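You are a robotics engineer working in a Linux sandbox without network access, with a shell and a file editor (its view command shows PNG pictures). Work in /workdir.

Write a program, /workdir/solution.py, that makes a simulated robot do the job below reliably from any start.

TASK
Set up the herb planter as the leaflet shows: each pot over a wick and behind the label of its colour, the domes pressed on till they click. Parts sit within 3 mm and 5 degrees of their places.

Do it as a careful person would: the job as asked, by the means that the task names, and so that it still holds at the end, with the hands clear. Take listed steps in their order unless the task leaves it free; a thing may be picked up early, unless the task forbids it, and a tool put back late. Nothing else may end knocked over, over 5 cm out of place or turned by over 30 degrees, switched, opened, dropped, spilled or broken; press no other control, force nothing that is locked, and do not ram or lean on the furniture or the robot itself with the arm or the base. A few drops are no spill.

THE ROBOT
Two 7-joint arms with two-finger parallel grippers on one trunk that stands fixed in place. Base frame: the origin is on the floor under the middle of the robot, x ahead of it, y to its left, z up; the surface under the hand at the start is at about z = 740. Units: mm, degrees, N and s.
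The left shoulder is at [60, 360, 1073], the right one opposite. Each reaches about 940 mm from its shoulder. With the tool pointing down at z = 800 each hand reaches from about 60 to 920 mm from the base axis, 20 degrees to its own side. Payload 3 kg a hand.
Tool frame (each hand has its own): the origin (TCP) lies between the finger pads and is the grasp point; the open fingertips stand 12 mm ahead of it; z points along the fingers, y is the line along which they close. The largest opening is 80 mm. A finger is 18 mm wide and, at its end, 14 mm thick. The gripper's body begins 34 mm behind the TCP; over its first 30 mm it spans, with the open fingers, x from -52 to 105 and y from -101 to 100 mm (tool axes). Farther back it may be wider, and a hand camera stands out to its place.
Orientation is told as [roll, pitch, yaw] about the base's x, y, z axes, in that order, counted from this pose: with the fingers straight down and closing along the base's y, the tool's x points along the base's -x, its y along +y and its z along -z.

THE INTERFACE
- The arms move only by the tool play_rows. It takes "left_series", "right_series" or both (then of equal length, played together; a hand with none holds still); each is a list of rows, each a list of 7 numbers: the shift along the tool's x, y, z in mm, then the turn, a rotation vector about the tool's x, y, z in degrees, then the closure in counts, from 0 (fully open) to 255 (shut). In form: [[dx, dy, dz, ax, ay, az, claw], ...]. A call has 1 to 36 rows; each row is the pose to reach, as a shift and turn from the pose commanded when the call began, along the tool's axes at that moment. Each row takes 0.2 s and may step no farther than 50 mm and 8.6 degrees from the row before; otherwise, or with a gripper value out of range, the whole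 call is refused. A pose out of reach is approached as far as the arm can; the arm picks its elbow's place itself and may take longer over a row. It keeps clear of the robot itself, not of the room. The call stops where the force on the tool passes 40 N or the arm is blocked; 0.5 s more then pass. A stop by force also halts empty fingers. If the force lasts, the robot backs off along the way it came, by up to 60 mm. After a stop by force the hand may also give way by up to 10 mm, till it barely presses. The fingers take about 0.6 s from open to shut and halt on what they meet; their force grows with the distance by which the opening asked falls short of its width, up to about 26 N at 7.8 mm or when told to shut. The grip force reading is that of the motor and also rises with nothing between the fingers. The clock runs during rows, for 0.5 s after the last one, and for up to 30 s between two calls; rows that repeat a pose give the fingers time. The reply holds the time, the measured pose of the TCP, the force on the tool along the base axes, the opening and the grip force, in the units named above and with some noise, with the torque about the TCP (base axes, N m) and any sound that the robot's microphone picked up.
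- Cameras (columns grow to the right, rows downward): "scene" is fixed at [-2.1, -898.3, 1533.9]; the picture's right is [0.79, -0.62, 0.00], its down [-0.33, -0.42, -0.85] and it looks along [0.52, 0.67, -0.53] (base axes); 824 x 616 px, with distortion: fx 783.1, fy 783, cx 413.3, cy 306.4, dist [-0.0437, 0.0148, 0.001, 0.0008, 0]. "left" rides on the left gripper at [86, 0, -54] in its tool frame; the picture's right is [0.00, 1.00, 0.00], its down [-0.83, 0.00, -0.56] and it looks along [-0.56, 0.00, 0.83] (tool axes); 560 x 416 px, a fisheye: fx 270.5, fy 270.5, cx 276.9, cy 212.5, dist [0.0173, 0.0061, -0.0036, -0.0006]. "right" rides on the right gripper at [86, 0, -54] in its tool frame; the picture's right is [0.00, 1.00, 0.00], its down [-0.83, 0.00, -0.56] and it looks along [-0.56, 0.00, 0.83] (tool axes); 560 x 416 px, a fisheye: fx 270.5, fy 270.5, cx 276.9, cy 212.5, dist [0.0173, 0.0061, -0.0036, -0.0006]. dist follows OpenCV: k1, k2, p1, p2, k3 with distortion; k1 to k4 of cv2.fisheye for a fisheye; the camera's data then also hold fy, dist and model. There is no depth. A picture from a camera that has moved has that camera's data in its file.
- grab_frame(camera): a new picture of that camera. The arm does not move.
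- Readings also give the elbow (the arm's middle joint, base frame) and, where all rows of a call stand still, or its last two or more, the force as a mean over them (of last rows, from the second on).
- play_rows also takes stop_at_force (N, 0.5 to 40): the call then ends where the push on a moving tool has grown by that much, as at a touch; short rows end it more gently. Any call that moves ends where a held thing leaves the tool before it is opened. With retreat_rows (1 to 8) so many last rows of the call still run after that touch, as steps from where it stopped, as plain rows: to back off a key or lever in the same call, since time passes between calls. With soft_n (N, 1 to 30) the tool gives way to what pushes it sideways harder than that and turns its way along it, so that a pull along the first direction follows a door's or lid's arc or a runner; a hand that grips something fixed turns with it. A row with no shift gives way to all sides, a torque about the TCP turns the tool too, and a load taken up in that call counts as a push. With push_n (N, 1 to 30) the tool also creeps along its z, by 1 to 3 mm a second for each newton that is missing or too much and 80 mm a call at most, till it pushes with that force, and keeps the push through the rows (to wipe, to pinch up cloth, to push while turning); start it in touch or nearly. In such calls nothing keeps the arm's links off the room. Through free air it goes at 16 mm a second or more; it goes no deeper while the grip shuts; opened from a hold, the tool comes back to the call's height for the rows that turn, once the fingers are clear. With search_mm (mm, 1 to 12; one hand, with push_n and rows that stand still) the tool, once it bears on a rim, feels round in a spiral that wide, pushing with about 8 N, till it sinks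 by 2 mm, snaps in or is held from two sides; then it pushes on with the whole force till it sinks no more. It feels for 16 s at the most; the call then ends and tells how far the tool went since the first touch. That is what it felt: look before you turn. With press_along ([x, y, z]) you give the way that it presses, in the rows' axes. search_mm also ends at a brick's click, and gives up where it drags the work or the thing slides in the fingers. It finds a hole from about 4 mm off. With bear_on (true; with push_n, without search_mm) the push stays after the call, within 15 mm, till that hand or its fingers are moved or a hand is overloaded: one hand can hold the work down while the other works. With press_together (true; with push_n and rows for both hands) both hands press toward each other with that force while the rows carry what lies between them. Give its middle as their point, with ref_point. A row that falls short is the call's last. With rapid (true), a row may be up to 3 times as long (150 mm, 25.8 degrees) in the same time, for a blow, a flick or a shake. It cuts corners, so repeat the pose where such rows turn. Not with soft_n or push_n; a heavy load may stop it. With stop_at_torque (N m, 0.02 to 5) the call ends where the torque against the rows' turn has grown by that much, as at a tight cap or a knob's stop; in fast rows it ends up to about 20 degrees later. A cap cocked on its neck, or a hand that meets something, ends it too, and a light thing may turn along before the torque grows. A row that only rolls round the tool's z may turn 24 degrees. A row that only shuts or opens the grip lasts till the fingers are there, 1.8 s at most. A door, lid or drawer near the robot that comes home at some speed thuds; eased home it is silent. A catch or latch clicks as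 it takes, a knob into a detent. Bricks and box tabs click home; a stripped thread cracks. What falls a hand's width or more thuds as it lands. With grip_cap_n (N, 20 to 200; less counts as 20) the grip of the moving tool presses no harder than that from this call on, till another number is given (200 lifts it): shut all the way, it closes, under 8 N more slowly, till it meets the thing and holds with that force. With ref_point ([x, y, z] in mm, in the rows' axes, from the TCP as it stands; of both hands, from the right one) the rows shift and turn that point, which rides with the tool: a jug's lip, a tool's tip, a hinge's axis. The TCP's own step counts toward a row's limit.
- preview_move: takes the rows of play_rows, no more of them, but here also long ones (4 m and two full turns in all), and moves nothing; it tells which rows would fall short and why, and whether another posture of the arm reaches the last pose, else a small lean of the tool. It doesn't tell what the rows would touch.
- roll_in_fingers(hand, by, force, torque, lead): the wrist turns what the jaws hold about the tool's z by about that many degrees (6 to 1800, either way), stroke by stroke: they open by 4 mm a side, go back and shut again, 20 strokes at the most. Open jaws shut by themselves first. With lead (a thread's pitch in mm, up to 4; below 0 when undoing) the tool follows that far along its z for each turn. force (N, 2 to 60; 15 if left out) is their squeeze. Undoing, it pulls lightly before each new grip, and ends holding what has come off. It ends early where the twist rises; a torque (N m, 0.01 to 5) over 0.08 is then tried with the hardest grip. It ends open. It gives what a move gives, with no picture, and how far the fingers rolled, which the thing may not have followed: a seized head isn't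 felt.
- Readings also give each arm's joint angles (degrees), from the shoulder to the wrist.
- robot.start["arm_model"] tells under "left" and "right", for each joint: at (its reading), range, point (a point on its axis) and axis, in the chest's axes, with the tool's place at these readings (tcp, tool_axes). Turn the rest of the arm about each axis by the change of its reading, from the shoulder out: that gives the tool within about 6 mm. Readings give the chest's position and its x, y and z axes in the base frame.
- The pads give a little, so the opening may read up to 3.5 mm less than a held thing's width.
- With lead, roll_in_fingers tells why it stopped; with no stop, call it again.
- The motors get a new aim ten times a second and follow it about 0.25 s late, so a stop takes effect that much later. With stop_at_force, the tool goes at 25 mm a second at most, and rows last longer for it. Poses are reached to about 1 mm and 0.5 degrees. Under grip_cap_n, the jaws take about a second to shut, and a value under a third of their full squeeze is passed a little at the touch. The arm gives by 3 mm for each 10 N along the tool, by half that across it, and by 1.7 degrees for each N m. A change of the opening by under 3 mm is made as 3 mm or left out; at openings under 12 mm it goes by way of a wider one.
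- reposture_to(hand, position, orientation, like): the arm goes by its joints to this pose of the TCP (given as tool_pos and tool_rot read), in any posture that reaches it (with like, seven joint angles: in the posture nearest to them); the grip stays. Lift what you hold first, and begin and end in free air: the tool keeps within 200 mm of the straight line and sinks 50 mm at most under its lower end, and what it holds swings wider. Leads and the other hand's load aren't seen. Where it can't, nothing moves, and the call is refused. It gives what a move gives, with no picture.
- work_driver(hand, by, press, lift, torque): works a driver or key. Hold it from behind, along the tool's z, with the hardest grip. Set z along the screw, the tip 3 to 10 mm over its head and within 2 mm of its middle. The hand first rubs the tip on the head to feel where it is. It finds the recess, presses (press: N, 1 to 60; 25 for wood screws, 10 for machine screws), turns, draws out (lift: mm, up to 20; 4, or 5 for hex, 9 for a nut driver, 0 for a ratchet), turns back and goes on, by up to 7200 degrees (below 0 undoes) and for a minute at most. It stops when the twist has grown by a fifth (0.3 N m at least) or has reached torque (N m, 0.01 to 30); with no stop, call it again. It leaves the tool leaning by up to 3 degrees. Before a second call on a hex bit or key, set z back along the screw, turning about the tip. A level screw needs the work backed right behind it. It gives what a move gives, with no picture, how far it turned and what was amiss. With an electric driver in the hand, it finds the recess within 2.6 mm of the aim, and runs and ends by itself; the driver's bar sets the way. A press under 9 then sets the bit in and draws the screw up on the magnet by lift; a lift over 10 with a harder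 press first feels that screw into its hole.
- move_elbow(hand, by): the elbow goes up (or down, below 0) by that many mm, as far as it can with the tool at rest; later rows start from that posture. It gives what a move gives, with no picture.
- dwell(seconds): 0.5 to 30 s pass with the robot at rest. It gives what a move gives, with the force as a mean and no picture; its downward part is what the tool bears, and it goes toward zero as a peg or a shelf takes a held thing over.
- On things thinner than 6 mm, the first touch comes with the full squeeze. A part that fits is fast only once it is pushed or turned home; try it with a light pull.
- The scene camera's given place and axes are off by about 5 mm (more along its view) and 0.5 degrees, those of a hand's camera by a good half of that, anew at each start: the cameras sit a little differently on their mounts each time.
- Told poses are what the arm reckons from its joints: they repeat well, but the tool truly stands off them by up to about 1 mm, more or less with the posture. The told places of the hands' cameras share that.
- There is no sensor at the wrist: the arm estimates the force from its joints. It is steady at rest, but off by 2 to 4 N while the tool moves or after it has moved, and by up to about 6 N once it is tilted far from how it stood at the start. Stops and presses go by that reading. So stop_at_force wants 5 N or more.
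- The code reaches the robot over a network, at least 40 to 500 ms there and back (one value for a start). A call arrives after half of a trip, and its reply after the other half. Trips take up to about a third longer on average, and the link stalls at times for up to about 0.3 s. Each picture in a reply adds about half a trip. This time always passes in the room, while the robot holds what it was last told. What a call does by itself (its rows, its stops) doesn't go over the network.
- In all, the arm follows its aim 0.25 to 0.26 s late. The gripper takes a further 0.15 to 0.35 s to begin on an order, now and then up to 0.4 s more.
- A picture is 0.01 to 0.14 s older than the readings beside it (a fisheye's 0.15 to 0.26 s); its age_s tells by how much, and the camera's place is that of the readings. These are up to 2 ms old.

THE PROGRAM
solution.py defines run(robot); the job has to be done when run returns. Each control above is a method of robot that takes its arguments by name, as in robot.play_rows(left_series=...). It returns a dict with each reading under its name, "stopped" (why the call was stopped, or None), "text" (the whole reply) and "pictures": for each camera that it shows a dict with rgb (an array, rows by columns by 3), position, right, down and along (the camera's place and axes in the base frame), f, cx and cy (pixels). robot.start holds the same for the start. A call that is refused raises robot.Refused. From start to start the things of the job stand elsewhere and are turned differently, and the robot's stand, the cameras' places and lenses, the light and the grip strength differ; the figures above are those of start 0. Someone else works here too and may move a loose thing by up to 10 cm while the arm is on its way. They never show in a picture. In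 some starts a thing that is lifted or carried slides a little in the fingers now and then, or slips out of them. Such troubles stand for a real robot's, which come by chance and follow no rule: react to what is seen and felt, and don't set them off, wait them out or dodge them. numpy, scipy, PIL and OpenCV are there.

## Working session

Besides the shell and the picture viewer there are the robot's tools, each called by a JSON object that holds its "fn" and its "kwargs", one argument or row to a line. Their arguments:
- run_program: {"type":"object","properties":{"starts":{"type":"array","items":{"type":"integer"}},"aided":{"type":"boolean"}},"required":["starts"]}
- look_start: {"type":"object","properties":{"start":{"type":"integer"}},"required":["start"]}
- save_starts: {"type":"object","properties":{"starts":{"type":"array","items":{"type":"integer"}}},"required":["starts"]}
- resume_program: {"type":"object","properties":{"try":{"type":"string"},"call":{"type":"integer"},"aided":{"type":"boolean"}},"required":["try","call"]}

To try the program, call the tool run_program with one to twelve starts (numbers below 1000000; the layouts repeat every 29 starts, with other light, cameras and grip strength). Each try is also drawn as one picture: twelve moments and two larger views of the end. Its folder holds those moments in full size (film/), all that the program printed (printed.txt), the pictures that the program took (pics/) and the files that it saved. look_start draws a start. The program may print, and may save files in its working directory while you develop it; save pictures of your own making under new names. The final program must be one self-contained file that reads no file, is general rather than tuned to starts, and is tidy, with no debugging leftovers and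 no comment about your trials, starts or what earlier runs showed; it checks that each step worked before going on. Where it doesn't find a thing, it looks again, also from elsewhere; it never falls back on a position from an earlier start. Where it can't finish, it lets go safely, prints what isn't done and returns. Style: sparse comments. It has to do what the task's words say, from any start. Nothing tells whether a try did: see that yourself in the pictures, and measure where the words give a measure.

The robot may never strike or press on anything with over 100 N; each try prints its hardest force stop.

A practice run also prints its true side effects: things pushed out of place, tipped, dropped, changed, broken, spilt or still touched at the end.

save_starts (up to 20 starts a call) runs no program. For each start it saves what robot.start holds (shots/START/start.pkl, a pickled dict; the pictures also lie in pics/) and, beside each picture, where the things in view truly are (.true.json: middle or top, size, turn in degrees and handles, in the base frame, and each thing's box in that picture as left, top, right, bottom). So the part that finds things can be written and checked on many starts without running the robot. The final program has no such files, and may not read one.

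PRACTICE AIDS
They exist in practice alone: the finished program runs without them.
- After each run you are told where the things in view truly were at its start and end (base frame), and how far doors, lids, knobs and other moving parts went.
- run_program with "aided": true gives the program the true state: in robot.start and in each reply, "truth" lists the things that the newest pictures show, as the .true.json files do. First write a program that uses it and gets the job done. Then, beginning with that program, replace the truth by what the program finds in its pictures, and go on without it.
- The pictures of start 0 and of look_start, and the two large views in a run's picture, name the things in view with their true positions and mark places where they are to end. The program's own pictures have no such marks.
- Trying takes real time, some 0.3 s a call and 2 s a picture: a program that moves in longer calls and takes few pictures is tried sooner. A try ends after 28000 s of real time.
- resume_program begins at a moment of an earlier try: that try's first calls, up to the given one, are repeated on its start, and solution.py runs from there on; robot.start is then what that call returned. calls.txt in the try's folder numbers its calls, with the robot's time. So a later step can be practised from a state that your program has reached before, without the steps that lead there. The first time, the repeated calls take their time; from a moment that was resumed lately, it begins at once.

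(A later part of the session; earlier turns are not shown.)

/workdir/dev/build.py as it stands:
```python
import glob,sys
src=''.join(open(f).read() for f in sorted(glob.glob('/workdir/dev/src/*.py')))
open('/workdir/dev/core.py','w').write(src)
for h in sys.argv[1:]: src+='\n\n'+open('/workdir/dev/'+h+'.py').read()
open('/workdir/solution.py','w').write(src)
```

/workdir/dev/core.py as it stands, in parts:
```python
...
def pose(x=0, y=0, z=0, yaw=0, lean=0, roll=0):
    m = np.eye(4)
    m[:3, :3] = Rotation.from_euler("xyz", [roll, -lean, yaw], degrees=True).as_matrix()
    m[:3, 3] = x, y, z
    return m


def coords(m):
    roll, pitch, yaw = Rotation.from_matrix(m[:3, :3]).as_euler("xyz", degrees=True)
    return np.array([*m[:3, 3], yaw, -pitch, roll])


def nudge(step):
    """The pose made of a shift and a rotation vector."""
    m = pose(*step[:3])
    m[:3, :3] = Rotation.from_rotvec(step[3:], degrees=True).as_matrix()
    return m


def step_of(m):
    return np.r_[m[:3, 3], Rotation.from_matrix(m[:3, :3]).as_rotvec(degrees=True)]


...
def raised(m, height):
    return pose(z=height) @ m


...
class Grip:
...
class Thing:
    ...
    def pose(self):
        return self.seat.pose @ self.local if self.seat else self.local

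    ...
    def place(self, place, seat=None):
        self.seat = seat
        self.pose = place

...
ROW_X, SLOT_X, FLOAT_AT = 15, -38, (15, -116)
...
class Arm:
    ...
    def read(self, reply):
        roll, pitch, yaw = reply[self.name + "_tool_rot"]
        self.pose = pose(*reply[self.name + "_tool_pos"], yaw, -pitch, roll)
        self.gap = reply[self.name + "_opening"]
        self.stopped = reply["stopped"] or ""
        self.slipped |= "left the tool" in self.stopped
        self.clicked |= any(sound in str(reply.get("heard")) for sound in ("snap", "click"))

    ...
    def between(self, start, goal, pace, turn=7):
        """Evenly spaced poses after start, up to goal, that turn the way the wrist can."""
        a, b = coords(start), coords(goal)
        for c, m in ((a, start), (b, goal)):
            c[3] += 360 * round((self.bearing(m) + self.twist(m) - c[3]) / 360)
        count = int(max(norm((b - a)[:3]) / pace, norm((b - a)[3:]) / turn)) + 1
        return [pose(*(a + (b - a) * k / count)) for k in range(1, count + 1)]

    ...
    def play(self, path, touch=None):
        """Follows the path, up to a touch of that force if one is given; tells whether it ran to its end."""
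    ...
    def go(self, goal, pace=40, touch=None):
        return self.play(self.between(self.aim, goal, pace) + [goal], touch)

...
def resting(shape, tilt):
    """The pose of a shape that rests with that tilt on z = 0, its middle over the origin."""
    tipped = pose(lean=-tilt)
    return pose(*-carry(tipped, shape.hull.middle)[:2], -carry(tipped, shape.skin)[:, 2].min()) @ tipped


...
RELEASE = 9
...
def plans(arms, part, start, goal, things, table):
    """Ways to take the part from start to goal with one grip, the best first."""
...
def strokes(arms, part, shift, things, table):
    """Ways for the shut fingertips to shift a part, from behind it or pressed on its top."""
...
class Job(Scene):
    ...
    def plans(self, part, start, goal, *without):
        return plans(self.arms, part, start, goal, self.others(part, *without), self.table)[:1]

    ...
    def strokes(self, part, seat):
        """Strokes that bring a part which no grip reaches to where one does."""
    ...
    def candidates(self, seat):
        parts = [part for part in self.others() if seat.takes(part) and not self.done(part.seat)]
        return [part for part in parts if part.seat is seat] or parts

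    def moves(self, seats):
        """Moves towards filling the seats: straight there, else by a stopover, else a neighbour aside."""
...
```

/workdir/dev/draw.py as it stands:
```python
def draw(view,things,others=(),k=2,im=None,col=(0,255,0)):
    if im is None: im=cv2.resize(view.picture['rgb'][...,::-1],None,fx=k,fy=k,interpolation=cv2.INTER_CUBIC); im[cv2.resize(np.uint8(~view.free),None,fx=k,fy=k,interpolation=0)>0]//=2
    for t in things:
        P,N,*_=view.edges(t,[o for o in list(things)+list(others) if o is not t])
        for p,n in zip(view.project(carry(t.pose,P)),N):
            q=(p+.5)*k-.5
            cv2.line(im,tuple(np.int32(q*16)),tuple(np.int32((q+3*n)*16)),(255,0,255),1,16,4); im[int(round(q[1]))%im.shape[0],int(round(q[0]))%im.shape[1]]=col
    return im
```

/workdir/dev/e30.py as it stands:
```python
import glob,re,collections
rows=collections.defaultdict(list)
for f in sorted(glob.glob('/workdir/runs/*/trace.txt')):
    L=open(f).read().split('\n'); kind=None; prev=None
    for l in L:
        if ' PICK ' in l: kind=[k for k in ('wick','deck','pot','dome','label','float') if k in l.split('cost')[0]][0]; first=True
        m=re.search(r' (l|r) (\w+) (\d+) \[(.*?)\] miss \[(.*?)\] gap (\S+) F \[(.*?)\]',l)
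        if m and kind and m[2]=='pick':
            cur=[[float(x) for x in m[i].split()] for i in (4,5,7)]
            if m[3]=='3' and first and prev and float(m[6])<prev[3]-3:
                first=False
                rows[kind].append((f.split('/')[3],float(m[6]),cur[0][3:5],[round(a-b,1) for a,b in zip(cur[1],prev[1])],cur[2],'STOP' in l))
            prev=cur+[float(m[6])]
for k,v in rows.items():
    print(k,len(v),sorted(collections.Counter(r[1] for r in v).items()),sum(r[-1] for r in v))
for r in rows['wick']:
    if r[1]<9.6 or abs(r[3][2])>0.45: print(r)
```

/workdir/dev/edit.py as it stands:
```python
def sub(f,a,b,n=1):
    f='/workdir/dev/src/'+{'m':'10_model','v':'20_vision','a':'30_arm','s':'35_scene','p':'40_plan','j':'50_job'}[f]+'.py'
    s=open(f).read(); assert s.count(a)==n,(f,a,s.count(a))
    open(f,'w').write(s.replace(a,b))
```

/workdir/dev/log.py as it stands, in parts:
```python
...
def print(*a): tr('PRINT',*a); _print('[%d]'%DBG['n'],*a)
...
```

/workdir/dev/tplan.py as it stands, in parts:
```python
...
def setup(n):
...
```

{"fn": "resume_program", "kwargs": {
  "try": "020_start3022",
  "call": 48
}}

```text
start 3022: the program ran to its end; ended at 118 s after 1 calls; force stops 1, the hardest at 929 N; side effects: none; picture: runs/026_start3022/film.png
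truly, at the start (base frame, mm): wick stick middle [675.0, 160.0, 778.0], turned -90.0 degrees; wick stick middle [675.0, 222.0, 778.0], turned -90.0 degrees; wick stick middle [675.0, 284.0, 778.0], turned -90.0 degrees; oak deck middle [443.0, -74.0, 758.0], turned -94.0 degrees; orange herb pot middle [530.0, 275.0, 794.0], turned -90.0 degrees; blue herb pot middle [580.0, 175.0, 794.0], turned -90.0 degrees; yellow herb pot middle [480.0, 180.0, 794.0], turned -90.0 degrees; basil label middle [675.0, -317.0, 777.0], turned -90.0 degrees; thyme label middle [675.0, -389.0, 777.0], turned -90.0 degrees; parsley label middle [675.0, -245.0, 777.0], turned -90.0 degrees; level float middle [762.0, -263.0, 750.0], turned -96.0 degrees; clear dome middle [480.0, -265.0, 780.0], turned -90.0 degrees; clear dome middle [580.0, -265.0, 780.0], turned -90.0 degrees; clear dome middle [480.0, -365.0, 780.0], turned -90.0 degrees; planter trough middle [640.0, -45.0, 781.0], turned -90.0 degrees; herb planter board middle [570.0, -45.0, 758.0], turned -90.0 degrees
truly, at the end (base frame, mm): wick stick middle [675.0, 161.0, 779.0], turned -90.0 degrees; wick stick middle [588.0, 217.0, 756.0], turned 22.0 degrees; wick stick middle [654.0, -99.0, 785.0], turned -120.0 degrees; oak deck middle [443.0, -74.0, 758.0], turned -94.0 degrees; orange herb pot middle [530.0, 275.0, 794.0], turned -90.0 degrees; blue herb pot middle [580.0, 175.0, 794.0], turned -90.0 degrees; yellow herb pot middle [480.0, 180.0, 794.0], turned -90.0 degrees; basil label middle [675.0, -316.0, 777.0], turned -90.0 degrees; thyme label middle [675.0, -388.0, 777.0], turned -90.0 degrees; parsley label middle [675.0, -244.0, 777.0], turned -90.0 degrees; level float middle [762.0, -263.0,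 750.0], turned -96.0 degrees; clear dome middle [480.0, -265.0, 780.0], turned -90.0 degrees; clear dome middle [580.0, -265.0, 780.0], turned -90.0 degrees; clear dome middle [480.0, -365.0, 780.0], turned -90.0 degrees; planter trough middle [639.0, -44.0, 781.0], turned -90.0 degrees; herb planter leaflet middle [894.0, -37.0, 873.0], turned -100.0 degrees
a 0 [-0.8  0.8  0.3 -0.3 -0.3  0.2] [ 44.2 -37.4  94.6] 0.0 [-0.4, -2.3, 1.0] ['929']
a lost 0.0
```

```bash
cd /workdir && sed -i "s/^STRATS=.*/STRATS=[('a',dict(grip_cap_n=199),255,0,0,25),('a2',dict(grip_cap_n=200),255,0,0,60),('b',{},255,12,0,40),('c',{},255,0,3,40)]/" dev/x2.py && python3 dev/build.py x2
```

```text
(no output)
```

{"fn": "resume_program", "kwargs": {
  "try": "020_start3022",
  "call": 48
}}

```text
start 3022: the program ran to its end; ended at 118 s after 1 calls; force stops 1, the hardest at 929 N; side effects: none; picture: runs/027_start3022/film.png
truly, at the start (base frame, mm): wick stick middle [675.0, 160.0, 778.0], turned -90.0 degrees; wick stick middle [675.0, 222.0, 778.0], turned -90.0 degrees; wick stick middle [675.0, 284.0, 778.0], turned -90.0 degrees; oak deck middle [443.0, -74.0, 758.0], turned -94.0 degrees; orange herb pot middle [530.0, 275.0, 794.0], turned -90.0 degrees; blue herb pot middle [580.0, 175.0, 794.0], turned -90.0 degrees; yellow herb pot middle [480.0, 180.0, 794.0], turned -90.0 degrees; basil label middle [675.0, -317.0, 777.0], turned -90.0 degrees; thyme label middle [675.0, -389.0, 777.0], turned -90.0 degrees; parsley label middle [675.0, -245.0, 777.0], turned -90.0 degrees; level float middle [762.0, -263.0, 750.0], turned -96.0 degrees; clear dome middle [480.0, -265.0, 780.0], turned -90.0 degrees; clear dome middle [580.0, -265.0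, 780.0], turned -90.0 degrees; clear dome middle [480.0, -365.0, 780.0], turned -90.0 degrees; planter trough middle [640.0, -45.0, 781.0], turned -90.0 degrees; herb planter board middle [570.0, -45.0, 758.0], turned -90.0 degrees
truly, at the end (base frame, mm): wick stick middle [675.0, 161.0, 779.0], turned -90.0 degrees; wick stick middle [588.0, 217.0, 756.0], turned 22.0 degrees; wick stick middle [654.0, -99.0, 785.0], turned -120.0 degrees; oak deck middle [443.0, -74.0, 758.0], turned -94.0 degrees; orange herb pot middle [530.0, 275.0, 794.0], turned -90.0 degrees; blue herb pot middle [580.0, 175.0, 794.0], turned -90.0 degrees; yellow herb pot middle [480.0, 180.0, 794.0], turned -90.0 degrees; basil label middle [675.0, -316.0, 777.0], turned -90.0 degrees; thyme label middle [675.0, -388.0, 777.0], turned -90.0 degrees; parsley label middle [675.0, -244.0, 777.0], turned -90.0 degrees; level float middle [762.0, -263.0, 750.0], turned -96.0 degrees; clear dome middle [480.0, -265.0, 780.0], turned -90.0 degrees; clear dome middle [580.0, -265.0, 780.0], turned -90.0 degrees; clear dome middle [480.0, -365.0, 780.0], turned -90.0 degrees; planter trough middle [639.0, -44.0, 781.0], turned -90.0 degrees; herb planter leaflet middle [894.0, -37.0, 873.0], turned -100.0 degrees
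a 0 [-0.8  0.8  0.3 -0.3 -0.3  0.2] [ 44.2 -37.4  94.6] 0.0 [-0.4, -2.3, 1.0] ['929']
a lost 0.0
```

```bash
cd /workdir && sed -i "s/^STRATS=.*/STRATS=[('a',dict(grip_cap_n=20),255,0,0,25),('a2',dict(grip_cap_n=200),255,0,0,60),('b',{},255,12,0,40),('c',{},255,0,3,40)]/" dev/x2.py && python3 dev/build.py x2
```

```text
(no output)
```

{"fn": "resume_program", "kwargs": {
  "try": "020_start3022",
  "call": 48
}}

```text
start 3022: the program ran to its end; ended at 344 s after 136 calls; force stops 1, the hardest at 912 N; side effects: none; picture: runs/028_start3022/film.png
truly, at the start (base frame, mm): wick stick middle [675.0, 160.0, 778.0], turned -90.0 degrees; wick stick middle [675.0, 222.0, 778.0], turned -90.0 degrees; wick stick middle [675.0, 284.0, 778.0], turned -90.0 degrees; oak deck middle [443.0, -74.0, 758.0], turned -94.0 degrees; orange herb pot middle [530.0, 275.0, 794.0], turned -90.0 degrees; blue herb pot middle [580.0, 175.0, 794.0], turned -90.0 degrees; yellow herb pot middle [480.0, 180.0, 794.0], turned -90.0 degrees; basil label middle [675.0, -317.0, 777.0], turned -90.0 degrees; thyme label middle [675.0, -389.0, 777.0], turned -90.0 degrees; parsley label middle [675.0, -245.0, 777.0], turned -90.0 degrees; level float middle [762.0, -263.0, 750.0], turned -96.0 degrees; clear dome middle [480.0, -265.0, 780.0], turned -90.0 degrees; clear dome middle [580.0, -265.0, 780.0], turned -90.0 degrees; clear dome middle [480.0, -365.0, 780.0], turned -90.0 degrees; planter trough middle [640.0, -45.0, 781.0], turned -90.0 degrees; herb planter board middle [570.0, -45.0, 758.0], turned -90.0 degrees
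truly, at the end (base frame, mm): wick stick middle [675.0, 160.0, 779.0], turned -89.0 degrees; wick stick middle [697.0, 107.0, 756.0], turned 94.0 degrees; wick stick middle [654.0, -100.0, 784.0], turned -120.0 degrees; oak deck middle [443.0, -74.0, 758.0], turned -94.0 degrees; orange herb pot middle [530.0, 275.0, 794.0], turned -90.0 degrees; blue herb pot middle [580.0, 175.0, 794.0], turned -90.0 degrees; yellow herb pot middle [480.0, 180.0, 794.0], turned -90.0 degrees; basil label middle [675.0, -317.0, 777.0], turned -90.0 degrees; thyme label middle [675.0, -389.0, 777.0], turned -90.0 degrees; parsley label middle [675.0, -245.0, 777.0], turned -90.0 degrees; level float middle [762.0, -263.0, 750.0], turned -96.0 degrees; clear dome middle [480.0, -265.0, 780.0], turned -90.0 degrees; clear dome middle [580.0, -265.0, 780.0], turned -90.0 degrees; clear dome middle [480.0, -365.0, 780.0], turned -90.0 degrees; planter trough middle [639.0, -45.0, 781.0], turned -90.0 degrees; herb planter board middle [570.0, -45.0, 758.0], turned -90.0 degrees
a 7 [-0.6  1.4  0.7 -0.4 -0.6  0.1] [ 0.  -0.4  0.2] 9.2 [1.1, -1.8, -0.6] []
a 8 [-1.1  0.1  0.8 -0.4 -0.6  0.1] [0. 0. 0.] 9.2 [0.7, -1.6, -0.4] []
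a 10 [-1.   0.4  0.4  0.  -0.1 -0.3] [ 0.1 -0.1  0.3] 9.4 [0.8, -0.7, 1.4] []
a 11 [-1.3  0.9  0.5  0.  -0.3  0.5] [-0.1 -0.5  0.2] 9.4 [0.2, -0.2, 2.2] []
a 17 [-0.2  0.3  1.4 -0.4 -0.   0.5] [ 0.  -0.1  0. ] 9.2 [0.2, 0.1, -0.1] []
a 18 [-0.5  1.7 -1.2 -0.4 -0.3  0.1] [ 0.1 -0.8  0.8] 9.9 [0.6, -2.7, -0.5] []
a 20 [-1.2  0.7  0.7 -0.2 -0.6  0.1] [ 0.1 -0.1  0. ] 9.4 [0.7, 0.0, -0.2] []
a 21 [-1.1  0.6  0.7 -0.2 -0.6  0.1] [ 0.7 -0.5  0.4] 9.2 [0.8, 0.7, 0.3] []
a 22 [-0.4  0.1  1.1 -0.2 -0.5  0.1] [ 0.2  0.1 -0.2] 9.2 [1.6, 0.2, -0.2] []
a 248.5 [9.2 9.2 9.9 9.9]
a2 2 [-0.7  0.9  0.4 -0.3 -0.7  0.6] [ 0.2 -0.3  0.4] 9.4 [1.3, -1.7, -0.9] []
a2 4 [-0.3  0.3 -0.2 -0.3 -0.3  0.1] [ 0.1 -0.1  1.4] 9.2 [0.5, -0.3, 0.7] []
a2 6 [-0.4 -0.3  1.  -0.3 -0.6  0.3] [-0.1  0.   0. ] 9.2 [0.8, -1.9, -0.4] []
a2 8 [-0.5  0.8  0.6 -0.3 -0.6  0.2] [ 0.1 -0.1  0.2] 9.2 [0.3, -2.9, 0.0] []
a2 12 [ 0.   1.1  1.  -0.5 -0.2  0.1] [0.1 0.  0.1] 9.2 [0.7, -0.1, 0.7] []
a2 19 [-1.2  0.2  0.3 -0.5 -0.5  0.4] [0.8 0.3 0.9] 9.9 [0.1, -0.1, -0.4] []
a2 20 [-1.3  0.7  0.6  0.  -0.1  0.3] [ 15.  -19.8  69.1] 13.1 [-0.9, -1.6, 0.0] ['912']
a2 lost 13.1
```

```bash
cd /workdir && cat > dev/x2.py <<'E'
def run(robot):
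    rng=np.random.default_rng(3)
    arm=Arm.__new__(Arm); arm.robot=robot; arm.name='left'; arm.side=1; arm.shoulder=np.array([60,360,1073.]); arm.slipped=arm.clicked=False; arm.load=None
    arm.read(robot.start); arm.aim=arm.pose; home=pose(675,222,798)
    import re
    np.set_printoptions(precision=1,suppress=True,linewidth=200)
    for lean in (20,30,10,-10,5,2,0):
      line=[]
      for dz in (-8,-5,-2,0,2,5)[::1 if lean else 1]:
        if lean==0 and dz==0: continue
        gaps=[]; ups=[]
        for k in range(6):
            d=rng.uniform(-1,1,6)*[1,.8,1,.3,.3,.3]
            arm.opening=30
            arm.play([arm.aim]*3+arm.between(arm.aim,g:=raised(home,dz)@pose(lean=lean)@nudge(d),10)+[g])
            before=arm.pose
            r=robot.play_rows(left_series=[[0,0,0,0,0,0,255]]*3,stop_at_force=40); arm.read(r); mv=(arm.pose-before)[:3,3]; gaps.append(arm.gap); ups.append(mv[2])
            if arm.stopped: arm.aim=arm.pose; print(lean,dz,coords(before)-[675,222,798,0,0,0],mv,arm.gap,re.findall(r'at (\d+) N',arm.stopped))
            if abs(arm.gap-10)>3 and not arm.stopped or norm((arm.pose-home)[:3,3])>15: print(line,'lost',arm.gap); return
        line.append('%d: %.1f-%.1f %.1f'%(dz,min(gaps),max(gaps),max(ups)))
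      print(lean,' | '.join(line))
E
python3 dev/build.py x2
```

```text
(no output)
```

{"fn": "resume_program", "kwargs": {
  "try": "020_start3022",
  "call": 48
}}

```text
start 3022: the program ran to its end; ended at 1078 s after 492 calls; force stops 0; side effects: herbs wick1 is still touched; picture: runs/029_start3022/film.png
truly, at the start (base frame, mm): wick stick middle [675.0, 160.0, 778.0], turned -90.0 degrees; wick stick middle [675.0, 222.0, 778.0], turned -90.0 degrees; wick stick middle [675.0, 284.0, 778.0], turned -90.0 degrees; oak deck middle [443.0, -74.0, 758.0], turned -94.0 degrees; orange herb pot middle [530.0, 275.0, 794.0], turned -90.0 degrees; blue herb pot middle [580.0, 175.0, 794.0], turned -90.0 degrees; yellow herb pot middle [480.0, 180.0, 794.0], turned -90.0 degrees; basil label middle [675.0, -317.0, 777.0], turned -90.0 degrees; thyme label middle [675.0, -389.0, 777.0], turned -90.0 degrees; parsley label middle [675.0, -245.0, 777.0], turned -90.0 degrees; level float middle [762.0, -263.0, 750.0], turned -96.0 degrees; clear dome middle [480.0, -265.0, 780.0], turned -90.0 degrees; clear dome middle [580.0, -265.0, 780.0], turned -90.0 degrees; clear dome middle [480.0, -365.0, 780.0], turned -90.0 degrees; planter trough middle [640.0, -45.0, 781.0], turned -90.0 degrees; herb planter board middle [570.0, -45.0, 758.0], turned -90.0 degrees
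truly, at the end (base frame, mm): wick stick middle [675.0, 160.0, 778.0], turned -90.0 degrees; wick stick middle [675.0, 221.0, 778.0], turned -101.0 degrees; wick stick middle [654.0, -100.0, 784.0], turned -120.0 degrees; oak deck middle [443.0, -74.0, 758.0], turned -94.0 degrees; orange herb pot middle [530.0, 275.0, 794.0], turned -90.0 degrees; blue herb pot middle [580.0, 175.0, 794.0], turned -90.0 degrees; yellow herb pot middle [480.0, 180.0, 794.0], turned -90.0 degrees; basil label middle [675.0, -317.0, 777.0], turned -90.0 degrees; thyme label middle [675.0, -389.0, 777.0], turned -90.0 degrees; parsley label middle [675.0, -245.0, 777.0], turned -90.0 degrees; level float middle [762.0, -263.0, 750.0], turned -96.0 degrees; clear dome middle [480.0, -265.0, 780.0], turned -90.0 degrees; clear dome middle [580.0, -265.0, 780.0], turned -90.0 degrees; clear dome middle [480.0, -365.0, 780.0], turned -90.0 degrees; planter trough middle [639.0, -45.0, 781.0], turned -90.0 degrees; herb planter board middle [570.0, -45.0, 758.0], turned -90.0 degrees
20 -8: 9.9-9.9 0.1 | -5: 9.9-9.9 0.1 | -2: 9.9-9.9 0.1 | 0: 9.4-9.9 0.3 | 2: 9.2-9.2 0.9 | 5: 9.2-9.2 0.2
30 -8: 9.9-9.9 0.0 | -5: 9.9-9.9 0.7 | -2: 9.9-9.9 0.1 | 0: 9.9-9.9 0.1 | 2: 9.2-9.2 1.0 | 5: 9.2-9.2 0.4
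10 -8: 9.9-9.9 0.1 | -5: 9.9-9.9 0.4 | -2: 9.9-9.9 1.0 | 0: 9.4-9.9 0.2 | 2: 9.2-9.2 0.0 | 5: 9.2-9.2 0.4
-10 -8: 9.9-9.9 0.2 | -5: 9.9-9.9 0.3 | -2: 9.9-9.9 0.1 | 0: 9.2-9.9 0.2 | 2: 9.2-9.2 0.1 | 5: 9.2-9.2 0.0
5 -8: 9.9-9.9 0.2 | -5: 9.9-9.9 0.1 | -2: 9.9-9.9 0.2 | 0: 9.9-9.9 0.1 | 2: 9.2-9.2 1.0 | 5: 9.2-9.2 0.1
2 -8: 9.9-9.9 0.2 | -5: 9.9-9.9 0.7 | -2: 9.9-9.9 0.1 | 0: 9.2-9.9 0.7 | 2: 9.2-9.2 0.1 | 5: 9.0-9.2 0.7
0 -8: 9.9-9.9 0.3 | -5: 9.9-9.9 0.1 | -2: 9.9-9.9 0.1 | 2: 9.2-9.2 0.3 | 5: 9.2-9.2 0.1
```

```bash
cd /workdir && cat >> dev/e30.py <<'E'
print('labels')
by=collections.defaultdict(list)
for r in rows['label']: by[r[0]].append((r[1],r[2][1],r[3][2]))
for k,v in by.items():
    if max(x[0] for x in v)>35.55: print(k,v)
E
python3 dev/e30.py | sed -n '/^labels/,$p' | cut -c1-200
cat > dev/x2.py <<'E'
def run(robot):
    rng=np.random.default_rng(4)
    arm=Arm.__new__(Arm); arm.robot=robot; arm.name='left'; arm.side=1; arm.shoulder=np.array([60,360,1073.]); arm.slipped=arm.clicked=False; arm.load=None
    arm.read(robot.start); arm.aim=arm.pose; home=pose(675,222,802); arm.opening=30
    for lean in (0,20):
        arm.play([arm.aim]*2); arm.go(home@pose(lean=lean)); gaps=[]
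        for k in range(45):
            path=[];claws=[];cur=arm.aim
            for c in range(7):
                g=home@pose(lean=lean)@nudge(rng.uniform(-1,1,6)*[1,1,1.5,.3,.3,.3])
                path+=[cur,g,g,g]; claws+=[159,159,159,255]; cur=g
            rows=arm.rows(path)
            for r,c in zip(rows['left_series'],claws): r[6]=c
            r=robot.play_rows(**rows); arm.read(r); arm.aim=arm.pose if arm.stopped else cur@nudge(0.6*step_of(inv(cur)@arm.pose)); gaps.append(arm.gap)
            if arm.stopped: print(lean,k,arm.gap,arm.stopped)
            if abs(arm.gap-10)>3 and not arm.stopped or norm((arm.pose-home)[:3,3])>15: print('lost',arm.gap); return
        print(lean,r['t'],min(gaps),max(gaps))
E
python3 dev/build.py x2
```

```text
labels
006_start5 [(36.0, 20.0, 0.1), (36.0, 20.0, 0.1), (36.0, 20.0, -0.1), (35.2, 15.0, 0.0)]
007_start0 [(35.4, 20.0, -0.1), (35.7, 20.0, -0.3), (35.4, 15.0, 0.1)]
007_start10 [(36.0, 35.0, -0.1), (36.0, 15.0, 0.1), (36.0, 15.0, 0.1)]
007_start11 [(36.0, 20.0, 0.0), (35.4, 20.0, 0.6), (36.0, 15.0, 0.1)]
007_start25 [(35.1, 20.0, 0.2), (35.9, 20.0, 0.3), (35.5, 15.0, 0.0)]
007_start6 [(35.6, 20.0, 0.3), (35.6, 20.0, 0.3), (35.4, 15.0, 0.1)]
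007_start9 [(35.2, 20.0, 0.1), (35.8, 20.0, 0.1), (35.2, 15.0, 0.3)]
009_start39 [(35.9, 35.0, 0.1), (35.9, 15.0, -0.1), (35.9, 15.0, 0.0)]
012_start31 [(35.7, 20.0, 0.0), (35.4, 20.0, 0.1), (35.4, 15.0, 0.1)]
016_start151 [(36.0, 15.0, 0.0), (36.0, 20.0, 0.0), (36.0, 15.0, 0.2)]
018_start204 [(36.0, 20.0, -0.1), (36.0, 20.0, -0.1)]
018_start215 [(35.4, -5.0, -0.3), (35.7, 20.0, 0.3)]
019_start204 [(36.0, 20.0, -0.1), (35.4, 30.0, 0.1), (36.0, 20.0, -0.1), (34.8, -30.0, 0.0), (36.0, 15.0, 0.0)]
```

{"fn": "resume_program", "kwargs": {
  "try": "020_start3022",
  "call": 48
}}

```text
start 3022: the program ran to its end; ended at 1275 s after 94 calls; force stops 0; side effects: herbs wick1 is still touched; picture: runs/030_start3022/film.png
truly, at the start (base frame, mm): wick stick middle [675.0, 160.0, 778.0], turned -90.0 degrees; wick stick middle [675.0, 222.0, 778.0], turned -90.0 degrees; wick stick middle [675.0, 284.0, 778.0], turned -90.0 degrees; oak deck middle [443.0, -74.0, 758.0], turned -94.0 degrees; orange herb pot middle [530.0, 275.0, 794.0], turned -90.0 degrees; blue herb pot middle [580.0, 175.0, 794.0], turned -90.0 degrees; yellow herb pot middle [480.0, 180.0, 794.0], turned -90.0 degrees; basil label middle [675.0, -317.0, 777.0], turned -90.0 degrees; thyme label middle [675.0, -389.0, 777.0], turned -90.0 degrees; parsley label middle [675.0, -245.0, 777.0], turned -90.0 degrees; level float middle [762.0, -263.0, 750.0], turned -96.0 degrees; clear dome middle [480.0, -265.0, 780.0], turned -90.0 degrees; clear dome middle [580.0, -265.0, 780.0], turned -90.0 degrees; clear dome middle [480.0, -365.0, 780.0], turned -90.0 degrees; planter trough middle [640.0, -45.0, 781.0], turned -90.0 degrees; herb planter board middle [570.0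, -45.0, 758.0], turned -90.0 degrees
truly, at the end (base frame, mm): wick stick middle [675.0, 160.0, 778.0], turned -90.0 degrees; wick stick middle [675.0, 222.0, 779.0], turned -78.0 degrees; wick stick middle [654.0, -100.0, 784.0], turned -120.0 degrees; oak deck middle [443.0, -74.0, 758.0], turned -94.0 degrees; orange herb pot middle [530.0, 275.0, 794.0], turned -90.0 degrees; blue herb pot middle [580.0, 175.0, 794.0], turned -90.0 degrees; yellow herb pot middle [480.0, 180.0, 794.0], turned -90.0 degrees; basil label middle [675.0, -317.0, 777.0], turned -90.0 degrees; thyme label middle [675.0, -389.0, 777.0], turned -90.0 degrees; parsley label middle [675.0, -245.0, 777.0], turned -90.0 degrees; level float middle [762.0, -263.0, 750.0], turned -96.0 degrees; clear dome middle [480.0, -265.0, 780.0], turned -90.0 degrees; clear dome middle [580.0, -265.0, 780.0], turned -90.0 degrees; clear dome middle [480.0, -365.0, 780.0], turned -90.0 degrees; planter trough middle [639.0, -45.0, 781.0], turned -90.0 degrees; herb planter board middle [570.0, -45.0, 758.0], turned -90.0 degrees
0 692.8 9.0 9.2
20 1274.7 9.2 9.2
```

```bash
cd /workdir && python3 - <<'E'
import json,glob
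f=sorted(glob.glob('shots/0/pics/*scene*.true.json')+glob.glob('shots/0/*scene*.true.json'))[0]
d=json.load(open(f)); d=d if isinstance(d,list) else d.get('things',d)
for t in d:
    if any(k in t['name'] for k in('basil','float','wick')): print({k:v for k,v in t.items() if k!='box'})
E
for r in 016_start151 019_start204 016_start60 016_start68 015_start46; do echo $r; grep -A12 "PICK.*label" runs/$r/trace.txt | grep -E " pick 3 " | sed -E 's/ q \[[^]]*\]//; s/ +/ /g; s/\[ /[/g' | cut -c1-130; done; head -c 1500 runs/016_start151/trace.txt >/dev/null
```

```text
{'name': 'wick stick', 'centre': [825.0, 160.0, 778.0], 'size': [10.0, 10.0, 55.0], 'yaw': -90.0, 'tilt': 0, 'foot_top_z': [751.0, 806.0]}
{'name': 'wick stick', 'centre': [825.0, 222.0, 778.0], 'size': [10.0, 10.0, 55.0], 'yaw': -90.0, 'tilt': 0, 'foot_top_z': [751.0, 806.0]}
{'name': 'wick stick', 'centre': [825.0, 284.0, 778.0], 'size': [10.0, 10.0, 55.0], 'yaw': -90.0, 'tilt': 0, 'foot_top_z': [751.0, 806.0]}
{'name': 'basil label', 'centre': [825.0, -317.0, 777.0], 'size': [36.0, 4.0, 46.0], 'yaw': -90.0, 'tilt': 0, 'foot_top_z': [754.0, 800.0]}
{'name': 'level float', 'centre': [866.0, -383.0, 792.0], 'size': [22.0, 22.0, 82.0], 'yaw': 76.0, 'tilt': 0, 'foot_top_z': [751.0, 833.0]}
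016_start151
224 431 r pick 3 [676.3 -317.6 795. 0.7 15. 0. ] miss [-0.1 -0.4 0.4] gap 36.0 F [-1.7 -0.1 -3. ] OK 
241 463 r pick 3 [676.9 -389.9 795. 0.3 20. 0. ] miss [0.3 -0.3 -0.2] gap 36.0 F [2.2 0.5 -1.8] OK 
258 495 r pick 3 [676.8 -245.7 795. 0.4 15. -0. ] miss [0.2 -0.1 -0.4] gap 36.0 F [-1.5 1.9 0.3] OK 
019_start204
404 936 r pick 3 [777. -218.1 794.9 0.7 20. 0. ] miss [0.5 -0.3 0.1] gap 36.0 F [0.4 -1.1 -0.1] OK 
471 1225 r pick 3 [747.5 -240.7 770.6 1.2 30. 0. ] miss [-0.2 -0.2 -0.1] gap 35.4 F [0.7 -0.2 1.3] OK 
494 1273 r pick 3 [777.1 -290.3 794.9 0. 20. 0. ] miss [-0.2 0.4 0.2] gap 36.0 F [-1. 1.7 0.2] OK 
511 1305 r pick 3 [726. -303.3 793.9 131. -30. 0. ] miss [0.2 -0. -0.7] gap 45.9 F [-0.5 2.9 2.4] OK 
515 1310 r pick 3 [726.1 -303.2 765.4 131.6 -30. 0. ] miss [0.3 0.3 0.8] gap 34.8 F [0.9 -1.1 5.7] OK 
579 1412 r pick 3 [777. -146.1 794.9 0.8 15. 0. ] miss [-0.2 -0.2 -0.3] gap 36.0 F [0.2 1.6 -0.2] OK 
016_start60
289 630 r pick 3 [825. -317.3 795.1 0.1 20. -0. ] miss [0.2 -0.1 0.6] gap 35.4 F [0.1 -0.7 0.8] OK 
354 752 r pick 3 [824. -316.6 795.1 0.5 35. 0. ] miss [-0.1 -0.3 -0.2] gap 35.4 F [-0.4 -0.2 0.6] OK 
412 855 r pick 3 [825.3 -317.6 795.1 0.7 20. 0. ] miss [0.3 0.4 0. ] gap 35.4 F [0.3 -0.2 0.1] OK 
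478 981 r pick 3 [823.5 -316.3 795.1 -179.6 -20. 0. ] miss [0.1 -0.1 0.7] gap 35.4 F [0.8 1. 2.5] OK 
499 1027 r pick 3 [824.9 -389.2 795.1 0.2 20. 0. ] miss [0.2 0.1 0.1] gap 35.4 F [0.2 1.1 1.2] OK 
522 1072 r pick 3 [825.5 -245. 795.1 -0.1 15. 0. ] miss [-0.3 0.4 0.2] gap 35.4 F [0.7 0.3 -0.9] OK 
016_start68
232 414 r pick 3 [823.5 -289.6 795. 0. 20. 0. ] miss [0.5 -0.2 0.4] gap 35.4 F [-1.1 0.2 0.5] OK 
249 444 r pick 3 [824. -144.8 795. 0. 15. -0. ] miss [0.2 -0.4 0.4] gap 35.4 F [-1.5 0.6 0. ] OK 
287 501 r pick 3 [823.1 -216.8 795. 0.1 30. -0. ] miss [-0. 0.3 0.2] gap 35.4 F [-1.8 0.9 1.5] OK 
015_start46
```

```bash
cd /workdir && cat > dev/x2.py <<'E'
def run(robot):
    rng=np.random.default_rng(3)
    arm=Arm.__new__(Arm); arm.robot=robot; arm.name='right'; arm.side=-1; arm.shoulder=np.array([60,-360,1073.]); arm.slipped=arm.clicked=False; arm.load=None
    arm.read(robot.start); arm.aim=arm.pose; c=coords(arm.pose); print(c.round(1),arm.gap)
    if abs(arm.gap-50)>2: return
    import re
    for lean in (20,0,35):
     for dz in (4,2,0,-2):
      line=[]
      for dx in (-2,0,2,4):
        gaps=[]
        for k in range(2):
            d=rng.uniform(-1,1,6)*[.3,.5,.3,.3,.3,.3]
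            arm.opening=50
            arm.play([arm.aim]*3+arm.between(arm.aim,g:=pose(675+dx,c[1],795+dz,c[3],lean)@nudge(d),10)+[g])
            r=robot.play_rows(right_series=[[0,0,0,0,0,0,255]]*3,stop_at_force=40); arm.read(r); gaps.append(arm.gap)
            if arm.stopped: arm.aim=arm.pose; print(lean,dz,dx,arm.gap,re.findall(r'at (\d+) N',arm.stopped))
            if abs(arm.gap-35.5)>3 and not arm.stopped: print(line,'lost',arm.gap); return
        line.append('%.1f/%.1f'%tuple(gaps))
      print('lean',lean,'dz',dz,' '.join(line))
E
python3 dev/build.py x2
```

```text
(no output)
```

{"fn": "resume_program", "kwargs": {
  "try": "020_start3022",
  "call": 327
}}

```text
start 3022: the program ran to its end; ended at 1002 s after 192 calls; force stops 1, the hardest at 929 N; side effects: herbs label1 is still touched; picture: runs/031_start3022/film.png
truly, at the start (base frame, mm): wick stick middle [675.0, 160.0, 778.0], turned -90.0 degrees; wick stick middle [675.0, 222.0, 778.0], turned -90.0 degrees; wick stick middle [675.0, 284.0, 778.0], turned -90.0 degrees; oak deck middle [443.0, -74.0, 758.0], turned -94.0 degrees; orange herb pot middle [530.0, 275.0, 794.0], turned -90.0 degrees; blue herb pot middle [580.0, 175.0, 794.0], turned -90.0 degrees; yellow herb pot middle [480.0, 180.0, 794.0], turned -90.0 degrees; basil label middle [675.0, -317.0, 777.0], turned -90.0 degrees; thyme label middle [675.0, -389.0, 777.0], turned -90.0 degrees; parsley label middle [675.0, -245.0, 777.0], turned -90.0 degrees; level float middle [762.0, -263.0, 750.0], turned -96.0 degrees; clear dome middle [480.0, -265.0, 780.0], turned -90.0 degrees; clear dome middle [580.0, -265.0, 780.0], turned -90.0 degrees; clear dome middle [480.0, -365.0, 780.0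], turned -90.0 degrees; planter trough middle [640.0, -45.0, 781.0], turned -90.0 degrees; herb planter board middle [570.0, -45.0, 758.0], turned -90.0 degrees
truly, at the end (base frame, mm): wick stick middle [653.0, -23.0, 784.0], turned -81.0 degrees; wick stick middle [653.0, 52.0, 784.0], turned 167.0 degrees; wick stick middle [653.0, -98.0, 784.0], turned -120.0 degrees; oak deck middle [639.0, -43.0, 811.0], turned -90.0 degrees; orange herb pot middle [654.0, 51.0, 820.0], turned -110.0 degrees; blue herb pot middle [654.0, -24.0, 820.0], turned -100.0 degrees; yellow herb pot middle [653.0, -99.0, 820.0], turned -111.0 degrees; basil label middle [601.0, 52.0, 820.0], turned -90.0 degrees; thyme label middle [675.0, -387.0, 777.0], turned -90.0 degrees; parsley label middle [675.0, -244.0, 777.0], turned -90.0 degrees; level float middle [762.0, -263.0, 750.0], turned -96.0 degrees; clear dome middle [654.0, 51.0, 865.0], turned -70.0 degrees; clear dome middle [653.0, -99.0, 865.0], turned -80.0 degrees; clear dome middle [654.0, -24.0, 865.0], turned -60.0 degrees; planter trough middle [639.0, -43.0, 781.0], turned -90.0 degrees; herb planter board middle [570.0, -43.0, 758.0], turned -90.0 degrees
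[ 6.751e+02 -3.876e+02  7.945e+02  1.000e-01  1.490e+01 -2.000e-01] 49.9
lean 20 dz 4 35.2/35.2 35.2/35.2 35.2/35.2 35.2/35.2
lean 20 dz 2 35.2/35.2 35.2/35.2 35.2/35.2 35.2/35.2
lean 20 dz 0 35.2/35.2 35.2/35.2 36.1/36.1 36.1/36.1
lean 20 dz -2 36.1/36.1 36.1/36.1 36.1/36.1 36.1/36.1
lean 0 dz 4 35.2/35.2 35.2/35.2 35.2/35.2 35.2/35.2
lean 0 dz 2 35.2/35.2 35.2/35.2 35.2/35.2 35.2/35.2
lean 0 dz 0 35.6/36.1 36.1/36.1 36.1/36.1 36.1/36.1
lean 0 dz -2 36.1/36.1 36.1/36.1 36.1/36.1 36.1/36.1
lean 35 dz 4 35.2/35.2 35.2/35.2 35.2/35.2 35.2/35.2
lean 35 dz 2 35.2/35.2 35.2/35.2 35.2/35.2 36.1/36.1
lean 35 dz 0 35.2/35.2 35.2/35.2 36.1/36.1 36.1/36.1
lean 35 dz -2 36.1/36.1 36.1/36.1 36.1/36.1 36.1/36.1
```

```bash
cd /workdir/dev && python3 - <<'E'
from edit import sub
sub('m','''    width: float    # opening while it holds
    opening: float  # opening on approach
''','''    width: float      # opening while it holds
    play: float = 11  # how much wider it is on approach

    @property
    def opening(self):
        return self.width + self.play
''')
sub('m','''    grips: tuple = ()        # the preferred one first
''','''    grip: Grip = None        # while it stands; its top has to stay on the pads, clear of their rear edge
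    grips: tuple = ()        # after a fall, the preferred one first
''')
sub('m','''             [Grip((ROW_X, y, 18), 22, 34) for y in (-17.5, 57.5)], (35, 50), stands=0, least=0.55)''',
'''             Grip((ROW_X, -17.5, 18), 22, 12), [Grip((ROW_X, y, 18), 22) for y in (-17.5, 57.5)],
             (35, 50), stands=0, least=0.55)''')
sub('m','''             [Grip((0, 0, z), 10, 30) for z in (47, 34)], (90, 68), True, twin=pose(z=55, lean=180), least=0.55)''',
'''             Grip((0, 0, 51.5), 9.5, 20), [Grip((0, 0, z), 9.5) for z in (49, 34)],
             (90, 68), True, twin=pose(z=55, lean=180), least=0.55)''')
sub('m','''                      [Grip((0, 0, 59), 57, 72), Grip((0, 0, 50), 57, 72), Grip((0, 0, 22), 46, 60)], (78,), True, 18)''',
'''                      Grip((0, 0, 59), 57, 15), [Grip((0, 0, 59), 57), Grip((0, 0, 50), 57), Grip((0, 0, 22), 46)],
                      (78,), True, 18)''')
sub('m','''             [Grip((0, 0, 59), 13, 36), Grip((0, 0, 20), 51, 68)], (133, 90), True, 35, least=0.31)''',
'''             Grip((0, 0, 59), 13, 23), [Grip((0, 0, 59), 13), Grip((0, 0, 20), 51)], (133, 90), True, 35, least=0.31)''')
sub('m','''                        [Grip((0, 0, 41), 35.5, 50), Grip((0, 0, 34), 35.5, 50), Grip((0, 0, 9), 13.5, 28)],
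''','''                        Grip((0, 0, 44.5), 35.5, 15),
                        [Grip((0, 0, 41), 35.5), Grip((0, 0, 34), 35.5), Grip((0, 0, 9), 13.5)],
''')
sub('m','''              [Grip((0, 0, 66.5), 21, 38), Grip((0, 0, 37), 11.5, 26), Grip((0, 0, 20), 11.5, 26)], (84,), True)''',
'''              Grip((0, 0, 66.5), 21, 17), [Grip((0, 0, 66.5), 21), Grip((0, 0, 37), 11.5), Grip((0, 0, 20), 11.5)],
              (84,), True)''')
sub('p','''    grips = [replace(grip, opening=grip.width + RELEASE + 2) for grip in shape.grips] if fallen else shape.grips[:1]
''','''    grips = shape.grips if fallen else [shape.grip]
''')
E
cd .. && python3 dev/build.py && cat dev/tplan.py && awk '{printf "%s:%s%s ", $1,$2,($4=="grab_frame"?"g":"")}' runs/020_start3016/calls.txt | fold -w 200 | tail -8; ls runs/020_start3016/pics/*.png | tail -45 | xargs -n1 basename | tr '\n' ' '
```

```text
from ev import *
import sys
def truth_of(n):
    tr=json.load(open(glob.glob(f'/workdir/shots/{n}/pics/*scene*.true.json')[0])); tr=tr if isinstance(tr,list) else tr[[k for k in tr if isinstance(tr[k],list)][0]]
    return [t for t in map(truth_thing,tr) if t]
def setup(n):
    r=R(); r.start=pickle.load(open(f'/workdir/shots/{n}/start.pkl','rb')); S=Job(r); TS=truth_of(n)
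    T=[t for t in TS if t.kind=='trough'][0].pose.copy(); T[2,3]=751; S.board.pose=T; S.trough.pose=T; S.leaflet.pose=T@(pose(162,22,-11,-9.5,-27) if n==6 else pose(135,0,-11,lean=-27))
    for p in S.parts:
        c=[t for t in TS if t.kind==p.kind and t.colour==p.colour]
        if not c: print(n,'missing',p); continue
        t=c[0]; TS.remove(t); m=t.pose
        if t.upright and p.kind not in('wick','label'): m=pose(*m[:2,3],751-11*(t.middle[2]-t.shape.hull.middle[2]<746),coords(m)[3])
        seat=next((s for s in S.holders if s.kind==p.kind and norm(s.pose[:2,3]-m[:2,3])<4),None)
        p.place(seat.pose if seat else m,seat)
    return S
def simulate(S,n,kinds=STEPS,loud=12):
    out=[]; worst=0; t0=time.time()
    for kind in kinds:
        for _ in range(10):
            seats=[s for s in S.seats if s.kind==kind and not S.done(s)]
            if not seats: break
            part,plan,target=next(S.moves(seats),(None,None,None))
            if not part: out.append(f'NO PLAN {kind}'); break
            l0=coords(levelled(part)@plan.hand)[4]; l1=coords(plan.goal@plan.hand)[4]; up=part.upright
            part.place(target.pose if target.depth else plan.goal,target if target.depth else None); worst=max(worst,plan.cost)
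            if part.pose[2,2]>.7: part.pose=pose(*part.pose[:2,3],part.pose[2,3] if target.depth else 751,coords(part.pose)[3] if not part.shape.spins else 0)
            d=f'{part} {plan.arm.name[0]} c{plan.cost:.0f} z{plan.grip.point[2]} {l0:.0f}/{l1:.0f}'
            if target in seats and target.takes(part):
                S.pressed.add(target)
                if plan.cost>loud or not up: out.append(d)
            else: out.append(d+f' via {coords(target.offset)[:5].round().tolist()}')
    print(n,'%.0fs'%(time.time()-t0),'; '.join(out),flush=True)
if __name__=='__main__':
    for n in map(int,sys.argv[1:]) if sys.argv[1:] else range(29): simulate(setup(n),n,loud=20)
2 289:480.4g 290:481.6 291:483.2 292:485.2 293:488.1 294:488.2g 295:492.0 296:492.2g 297:494.7 298:494.9g 299:496.3 300:500.8 301:501.9 302:503.5 303:505.7 304:505.9g 305:511.1 306:511.2g 307:513.0 30
8:513.1g 309:514.5 310:516.4 311:518.0 312:521.1 313:521.2g 314:525.5 315:525.7g 316:528.3 317:528.5g 318:530.0 319:532.2 320:533.9 321:535.5 322:537.1 323:539.2 324:539.4g 325:544.7 326:547.1 327:547
.2g 328:548.9 329:549.0g 330:550.3 331:551.9 332:553.8 333:556.7 334:556.8g 335:561.3 336:561.4g 337:564.0 338:564.1g 339:565.6 340:567.9 341:569.5 342:571.1 343:572.8 344:574.8 345:575.0g 346:577.9 3
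47:578.1g 348:579.7 349:579.9g 350:581.1 351:583.0 352:584.7 353:587.5 354:587.7g 355:590.9 356:591.1g 357:593.4 358:593.6g 359:595.1 360:597.3 361:599.0 362:600.5 363:602.0 364:604.0 365:604.2g 366:6
06.7 367:606.8g 368:608.1 369:609.3 370:609.4g 371:611.5 372:613.2 373:615.3 374:618.2 375:618.4g 376:623.7 377:623.9g 378:626.7 379:626.9g 380:628.3 381:631.4 382:632.4 383:634.1 384:636.3 385:636.7g
 386:640.8 387:641.0g 388:643.0 389:644.9 390:646.5 391:649.4 392:649.6g 393:652.8 394:654.4 395:655.5 396:657.1 397:657.3g 398:660.6 399:660.8g 400:665.9 401:666.0g 402:672.3 403:672.5g 404:674.6 405
:676.5 406:678.6 407:681.5 408:681.6g 409:685.1 410:685.2g 411:687.9 412:688.0g 413:689.6 414:692.8 415:693.9 416:695.3 417:697.4 418:697.5g 419:729.6 420:729.7g 421:732.9 422:733.1g 423:738.2 424:738
.3g 425:771.4 426:771.6g 427:775.0 428:775.1g 429:780.4 430:780.5g 431:813.6 432:813.8g 433:817.0 434:817.1g 435:822.4 436:822.5g 437:856.8 339_left.png 346_left.png 348_left.png 350_left.png 355_left.png 357_left.png 360_left.png 367_left.png 370_right.png 372_right.png 378_right.png 380_right.png 382_right.png 389_right.png 391_right.png 393_right.png 399_right.png 401_right.png 403_right.png 410_right.png 412_right.png 415_right.png 420_right.png 423_right.png 425_right.png 431_right.png 433_right.png 438_right.png 444_right.png 446_right.png 448_right.png 450_right.png 455_right.png 457_right.png 459_right.png 466_right.png 469_right.png 471_right.png 473_right.png 476_right.png 478_right.png 480_right.png 483_right.png 485_right.png 487_right.png 
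```

View /workdir/runs/020_start3016/film/11_857s.png

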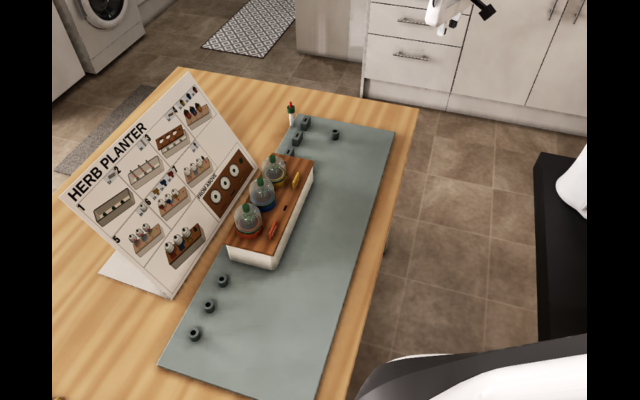

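```bash
cd /workdir/dev && cat ev.py | head -40; cat > x3.py <<'E'
from tplan import *
import warnings; warnings.simplefilter('ignore')
def state(n,xy,yaw):
    S=setup(n)
    for s in S.seats:
        if s.kind!='float' and not(s.kind=='label' and s.colour=='blue'):
            p=S.candidates(s)[0]; p.place(s.pose,s); S.pressed.add(s)
    p=[p for p in S.parts if p.kind=='label' and p.colour=='blue'][0]
    p.place(pose(*xy,751,yaw)@resting(p.shape,90)); seat=[s for s in S.seats if s.kind=='label' and s.colour=='blue'][0]
    return S,p,seat
if __name__=='__main__':
  for yaw in (-63,117):
    S,p,seat=state(0,(770,-226),yaw); t0=time.time()
    print(yaw,p.pose[:3,2].round(2),'pickable',[(q.arm.name,q.cost,q.grip.point) for q in S.plans(p,p.pose,p.pose)],'move',next(S.moves([seat]),None) is not None,time.time()-t0)
    sh=next(S.strokes(p,seat),None); print(sh and (sh.arm.name,coords(sh.hand).round(),sh.shift.round(),sh.sink),time.time()-t0)
E
python3 x3.py; cd ../runs/020_start3016/pics && python3 -c "
from PIL import Image
ims=[Image.open(f'{n}_right.png') for n in (483,485,487)]
W=Image.new('RGB',(1680,416))
for k,i in enumerate(ims): W.paste(i,(560*k,0))
W.save('/workdir/dev/o.png')"
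```

```text
import sys,json,pickle,time,glob; sys.path.insert(0,'/workdir/dev')
from core import *
exec(open('/workdir/dev/truth.py').read()); exec(open('/workdir/dev/draw.py').read())
np.set_printoptions(precision=1,suppress=True,linewidth=220)
class R: pass
_r=R(); _r.start=pickle.load(open('/workdir/shots/0/start.pkl','rb'))
RUNS=sorted(glob.glob('/workdir/runs/00[67]*/views.pkl'))
def views(run): return pickle.load(open(run if run.endswith('pkl') else f'/workdir/runs/{run}/views.pkl','rb'))
def mk(v,S=None,state=True):
    S=S or Job(_r); arm=S.arms[v['arm']=='right']
    arm.pose,arm.gap=v['pose'],v['gap']; arm.aim=arm.pose
    if state:
        arm.lens,arm.balance=v['lens'],v['balance']; arm.hold=v['hold']; arm.load=None if v['load'] is None else S.parts[v['load']]
        for t,(k,c,p,s) in zip([S.board,S.trough,S.leaflet]+S.parts,v['state']):
            t.place(p)
        for t,(k,c,p,s) in zip([S.board,S.trough,S.leaflet]+S.parts,v['state']):
            if s not in(None,-1) and p is not None: t.place(p,(S.holders+S.seats)[s])
    p=dict(v['pic']); p['rgb']=cv2.imdecode(p['rgb'],1)
    return S,View(p,arm)
def TT(v,kind,colour=None): return [t for t in map(truth_thing,v['truth']) if t and t.kind==kind and colour in(None,t.colour)]
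def near(v,p):
    c=TT(v,p.kind,p.colour); return min(c,key=lambda t:norm(t.middle-p.middle)) if c else None
def sheet(ims,cols,name):
    while len(ims)%cols: ims=ims+[ims[0]*0]
    cv2.imwrite(name,np.vstack([np.hstack(ims[i:i+cols]) for i in range(0,len(ims),cols)]))
def crop(view,im,pt,k,w=330,h=330):
    u=np.int32((view.project(np.array(pt,float))+.5)*k); x=np.clip(u[0]-w//2,0,im.shape[1]-w); y=np.clip(u[1]-h//2,0,im.shape[0]-h); return im[y:y+h,x:x+w].copy()
def txt(im,s): cv2.putText(im,s,(3,14),0,.45,(0,0,0),3); cv2.putText(im,s,(3,14),0,.45,(255,255,255),1); return im
-63 [ 0.5 -0.9  0. ] pickable [] move False 3.566757917404175
('right', array([ 734., -241.,  766.,  -90.,  -15.,    0.]), array([26., 15.,  0.]), -1.5) 6.355976581573486
117 [-0.5  0.9  0. ] pickable [('right', np.float64(22.6201550670836), (0, 0, 9))] move True 4.235698223114014
('right', array([ 770., -222.,  771.,   60.,   30.,    0.]), array([-30.,   0.,   0.]), 3) 9.54620909690857
```

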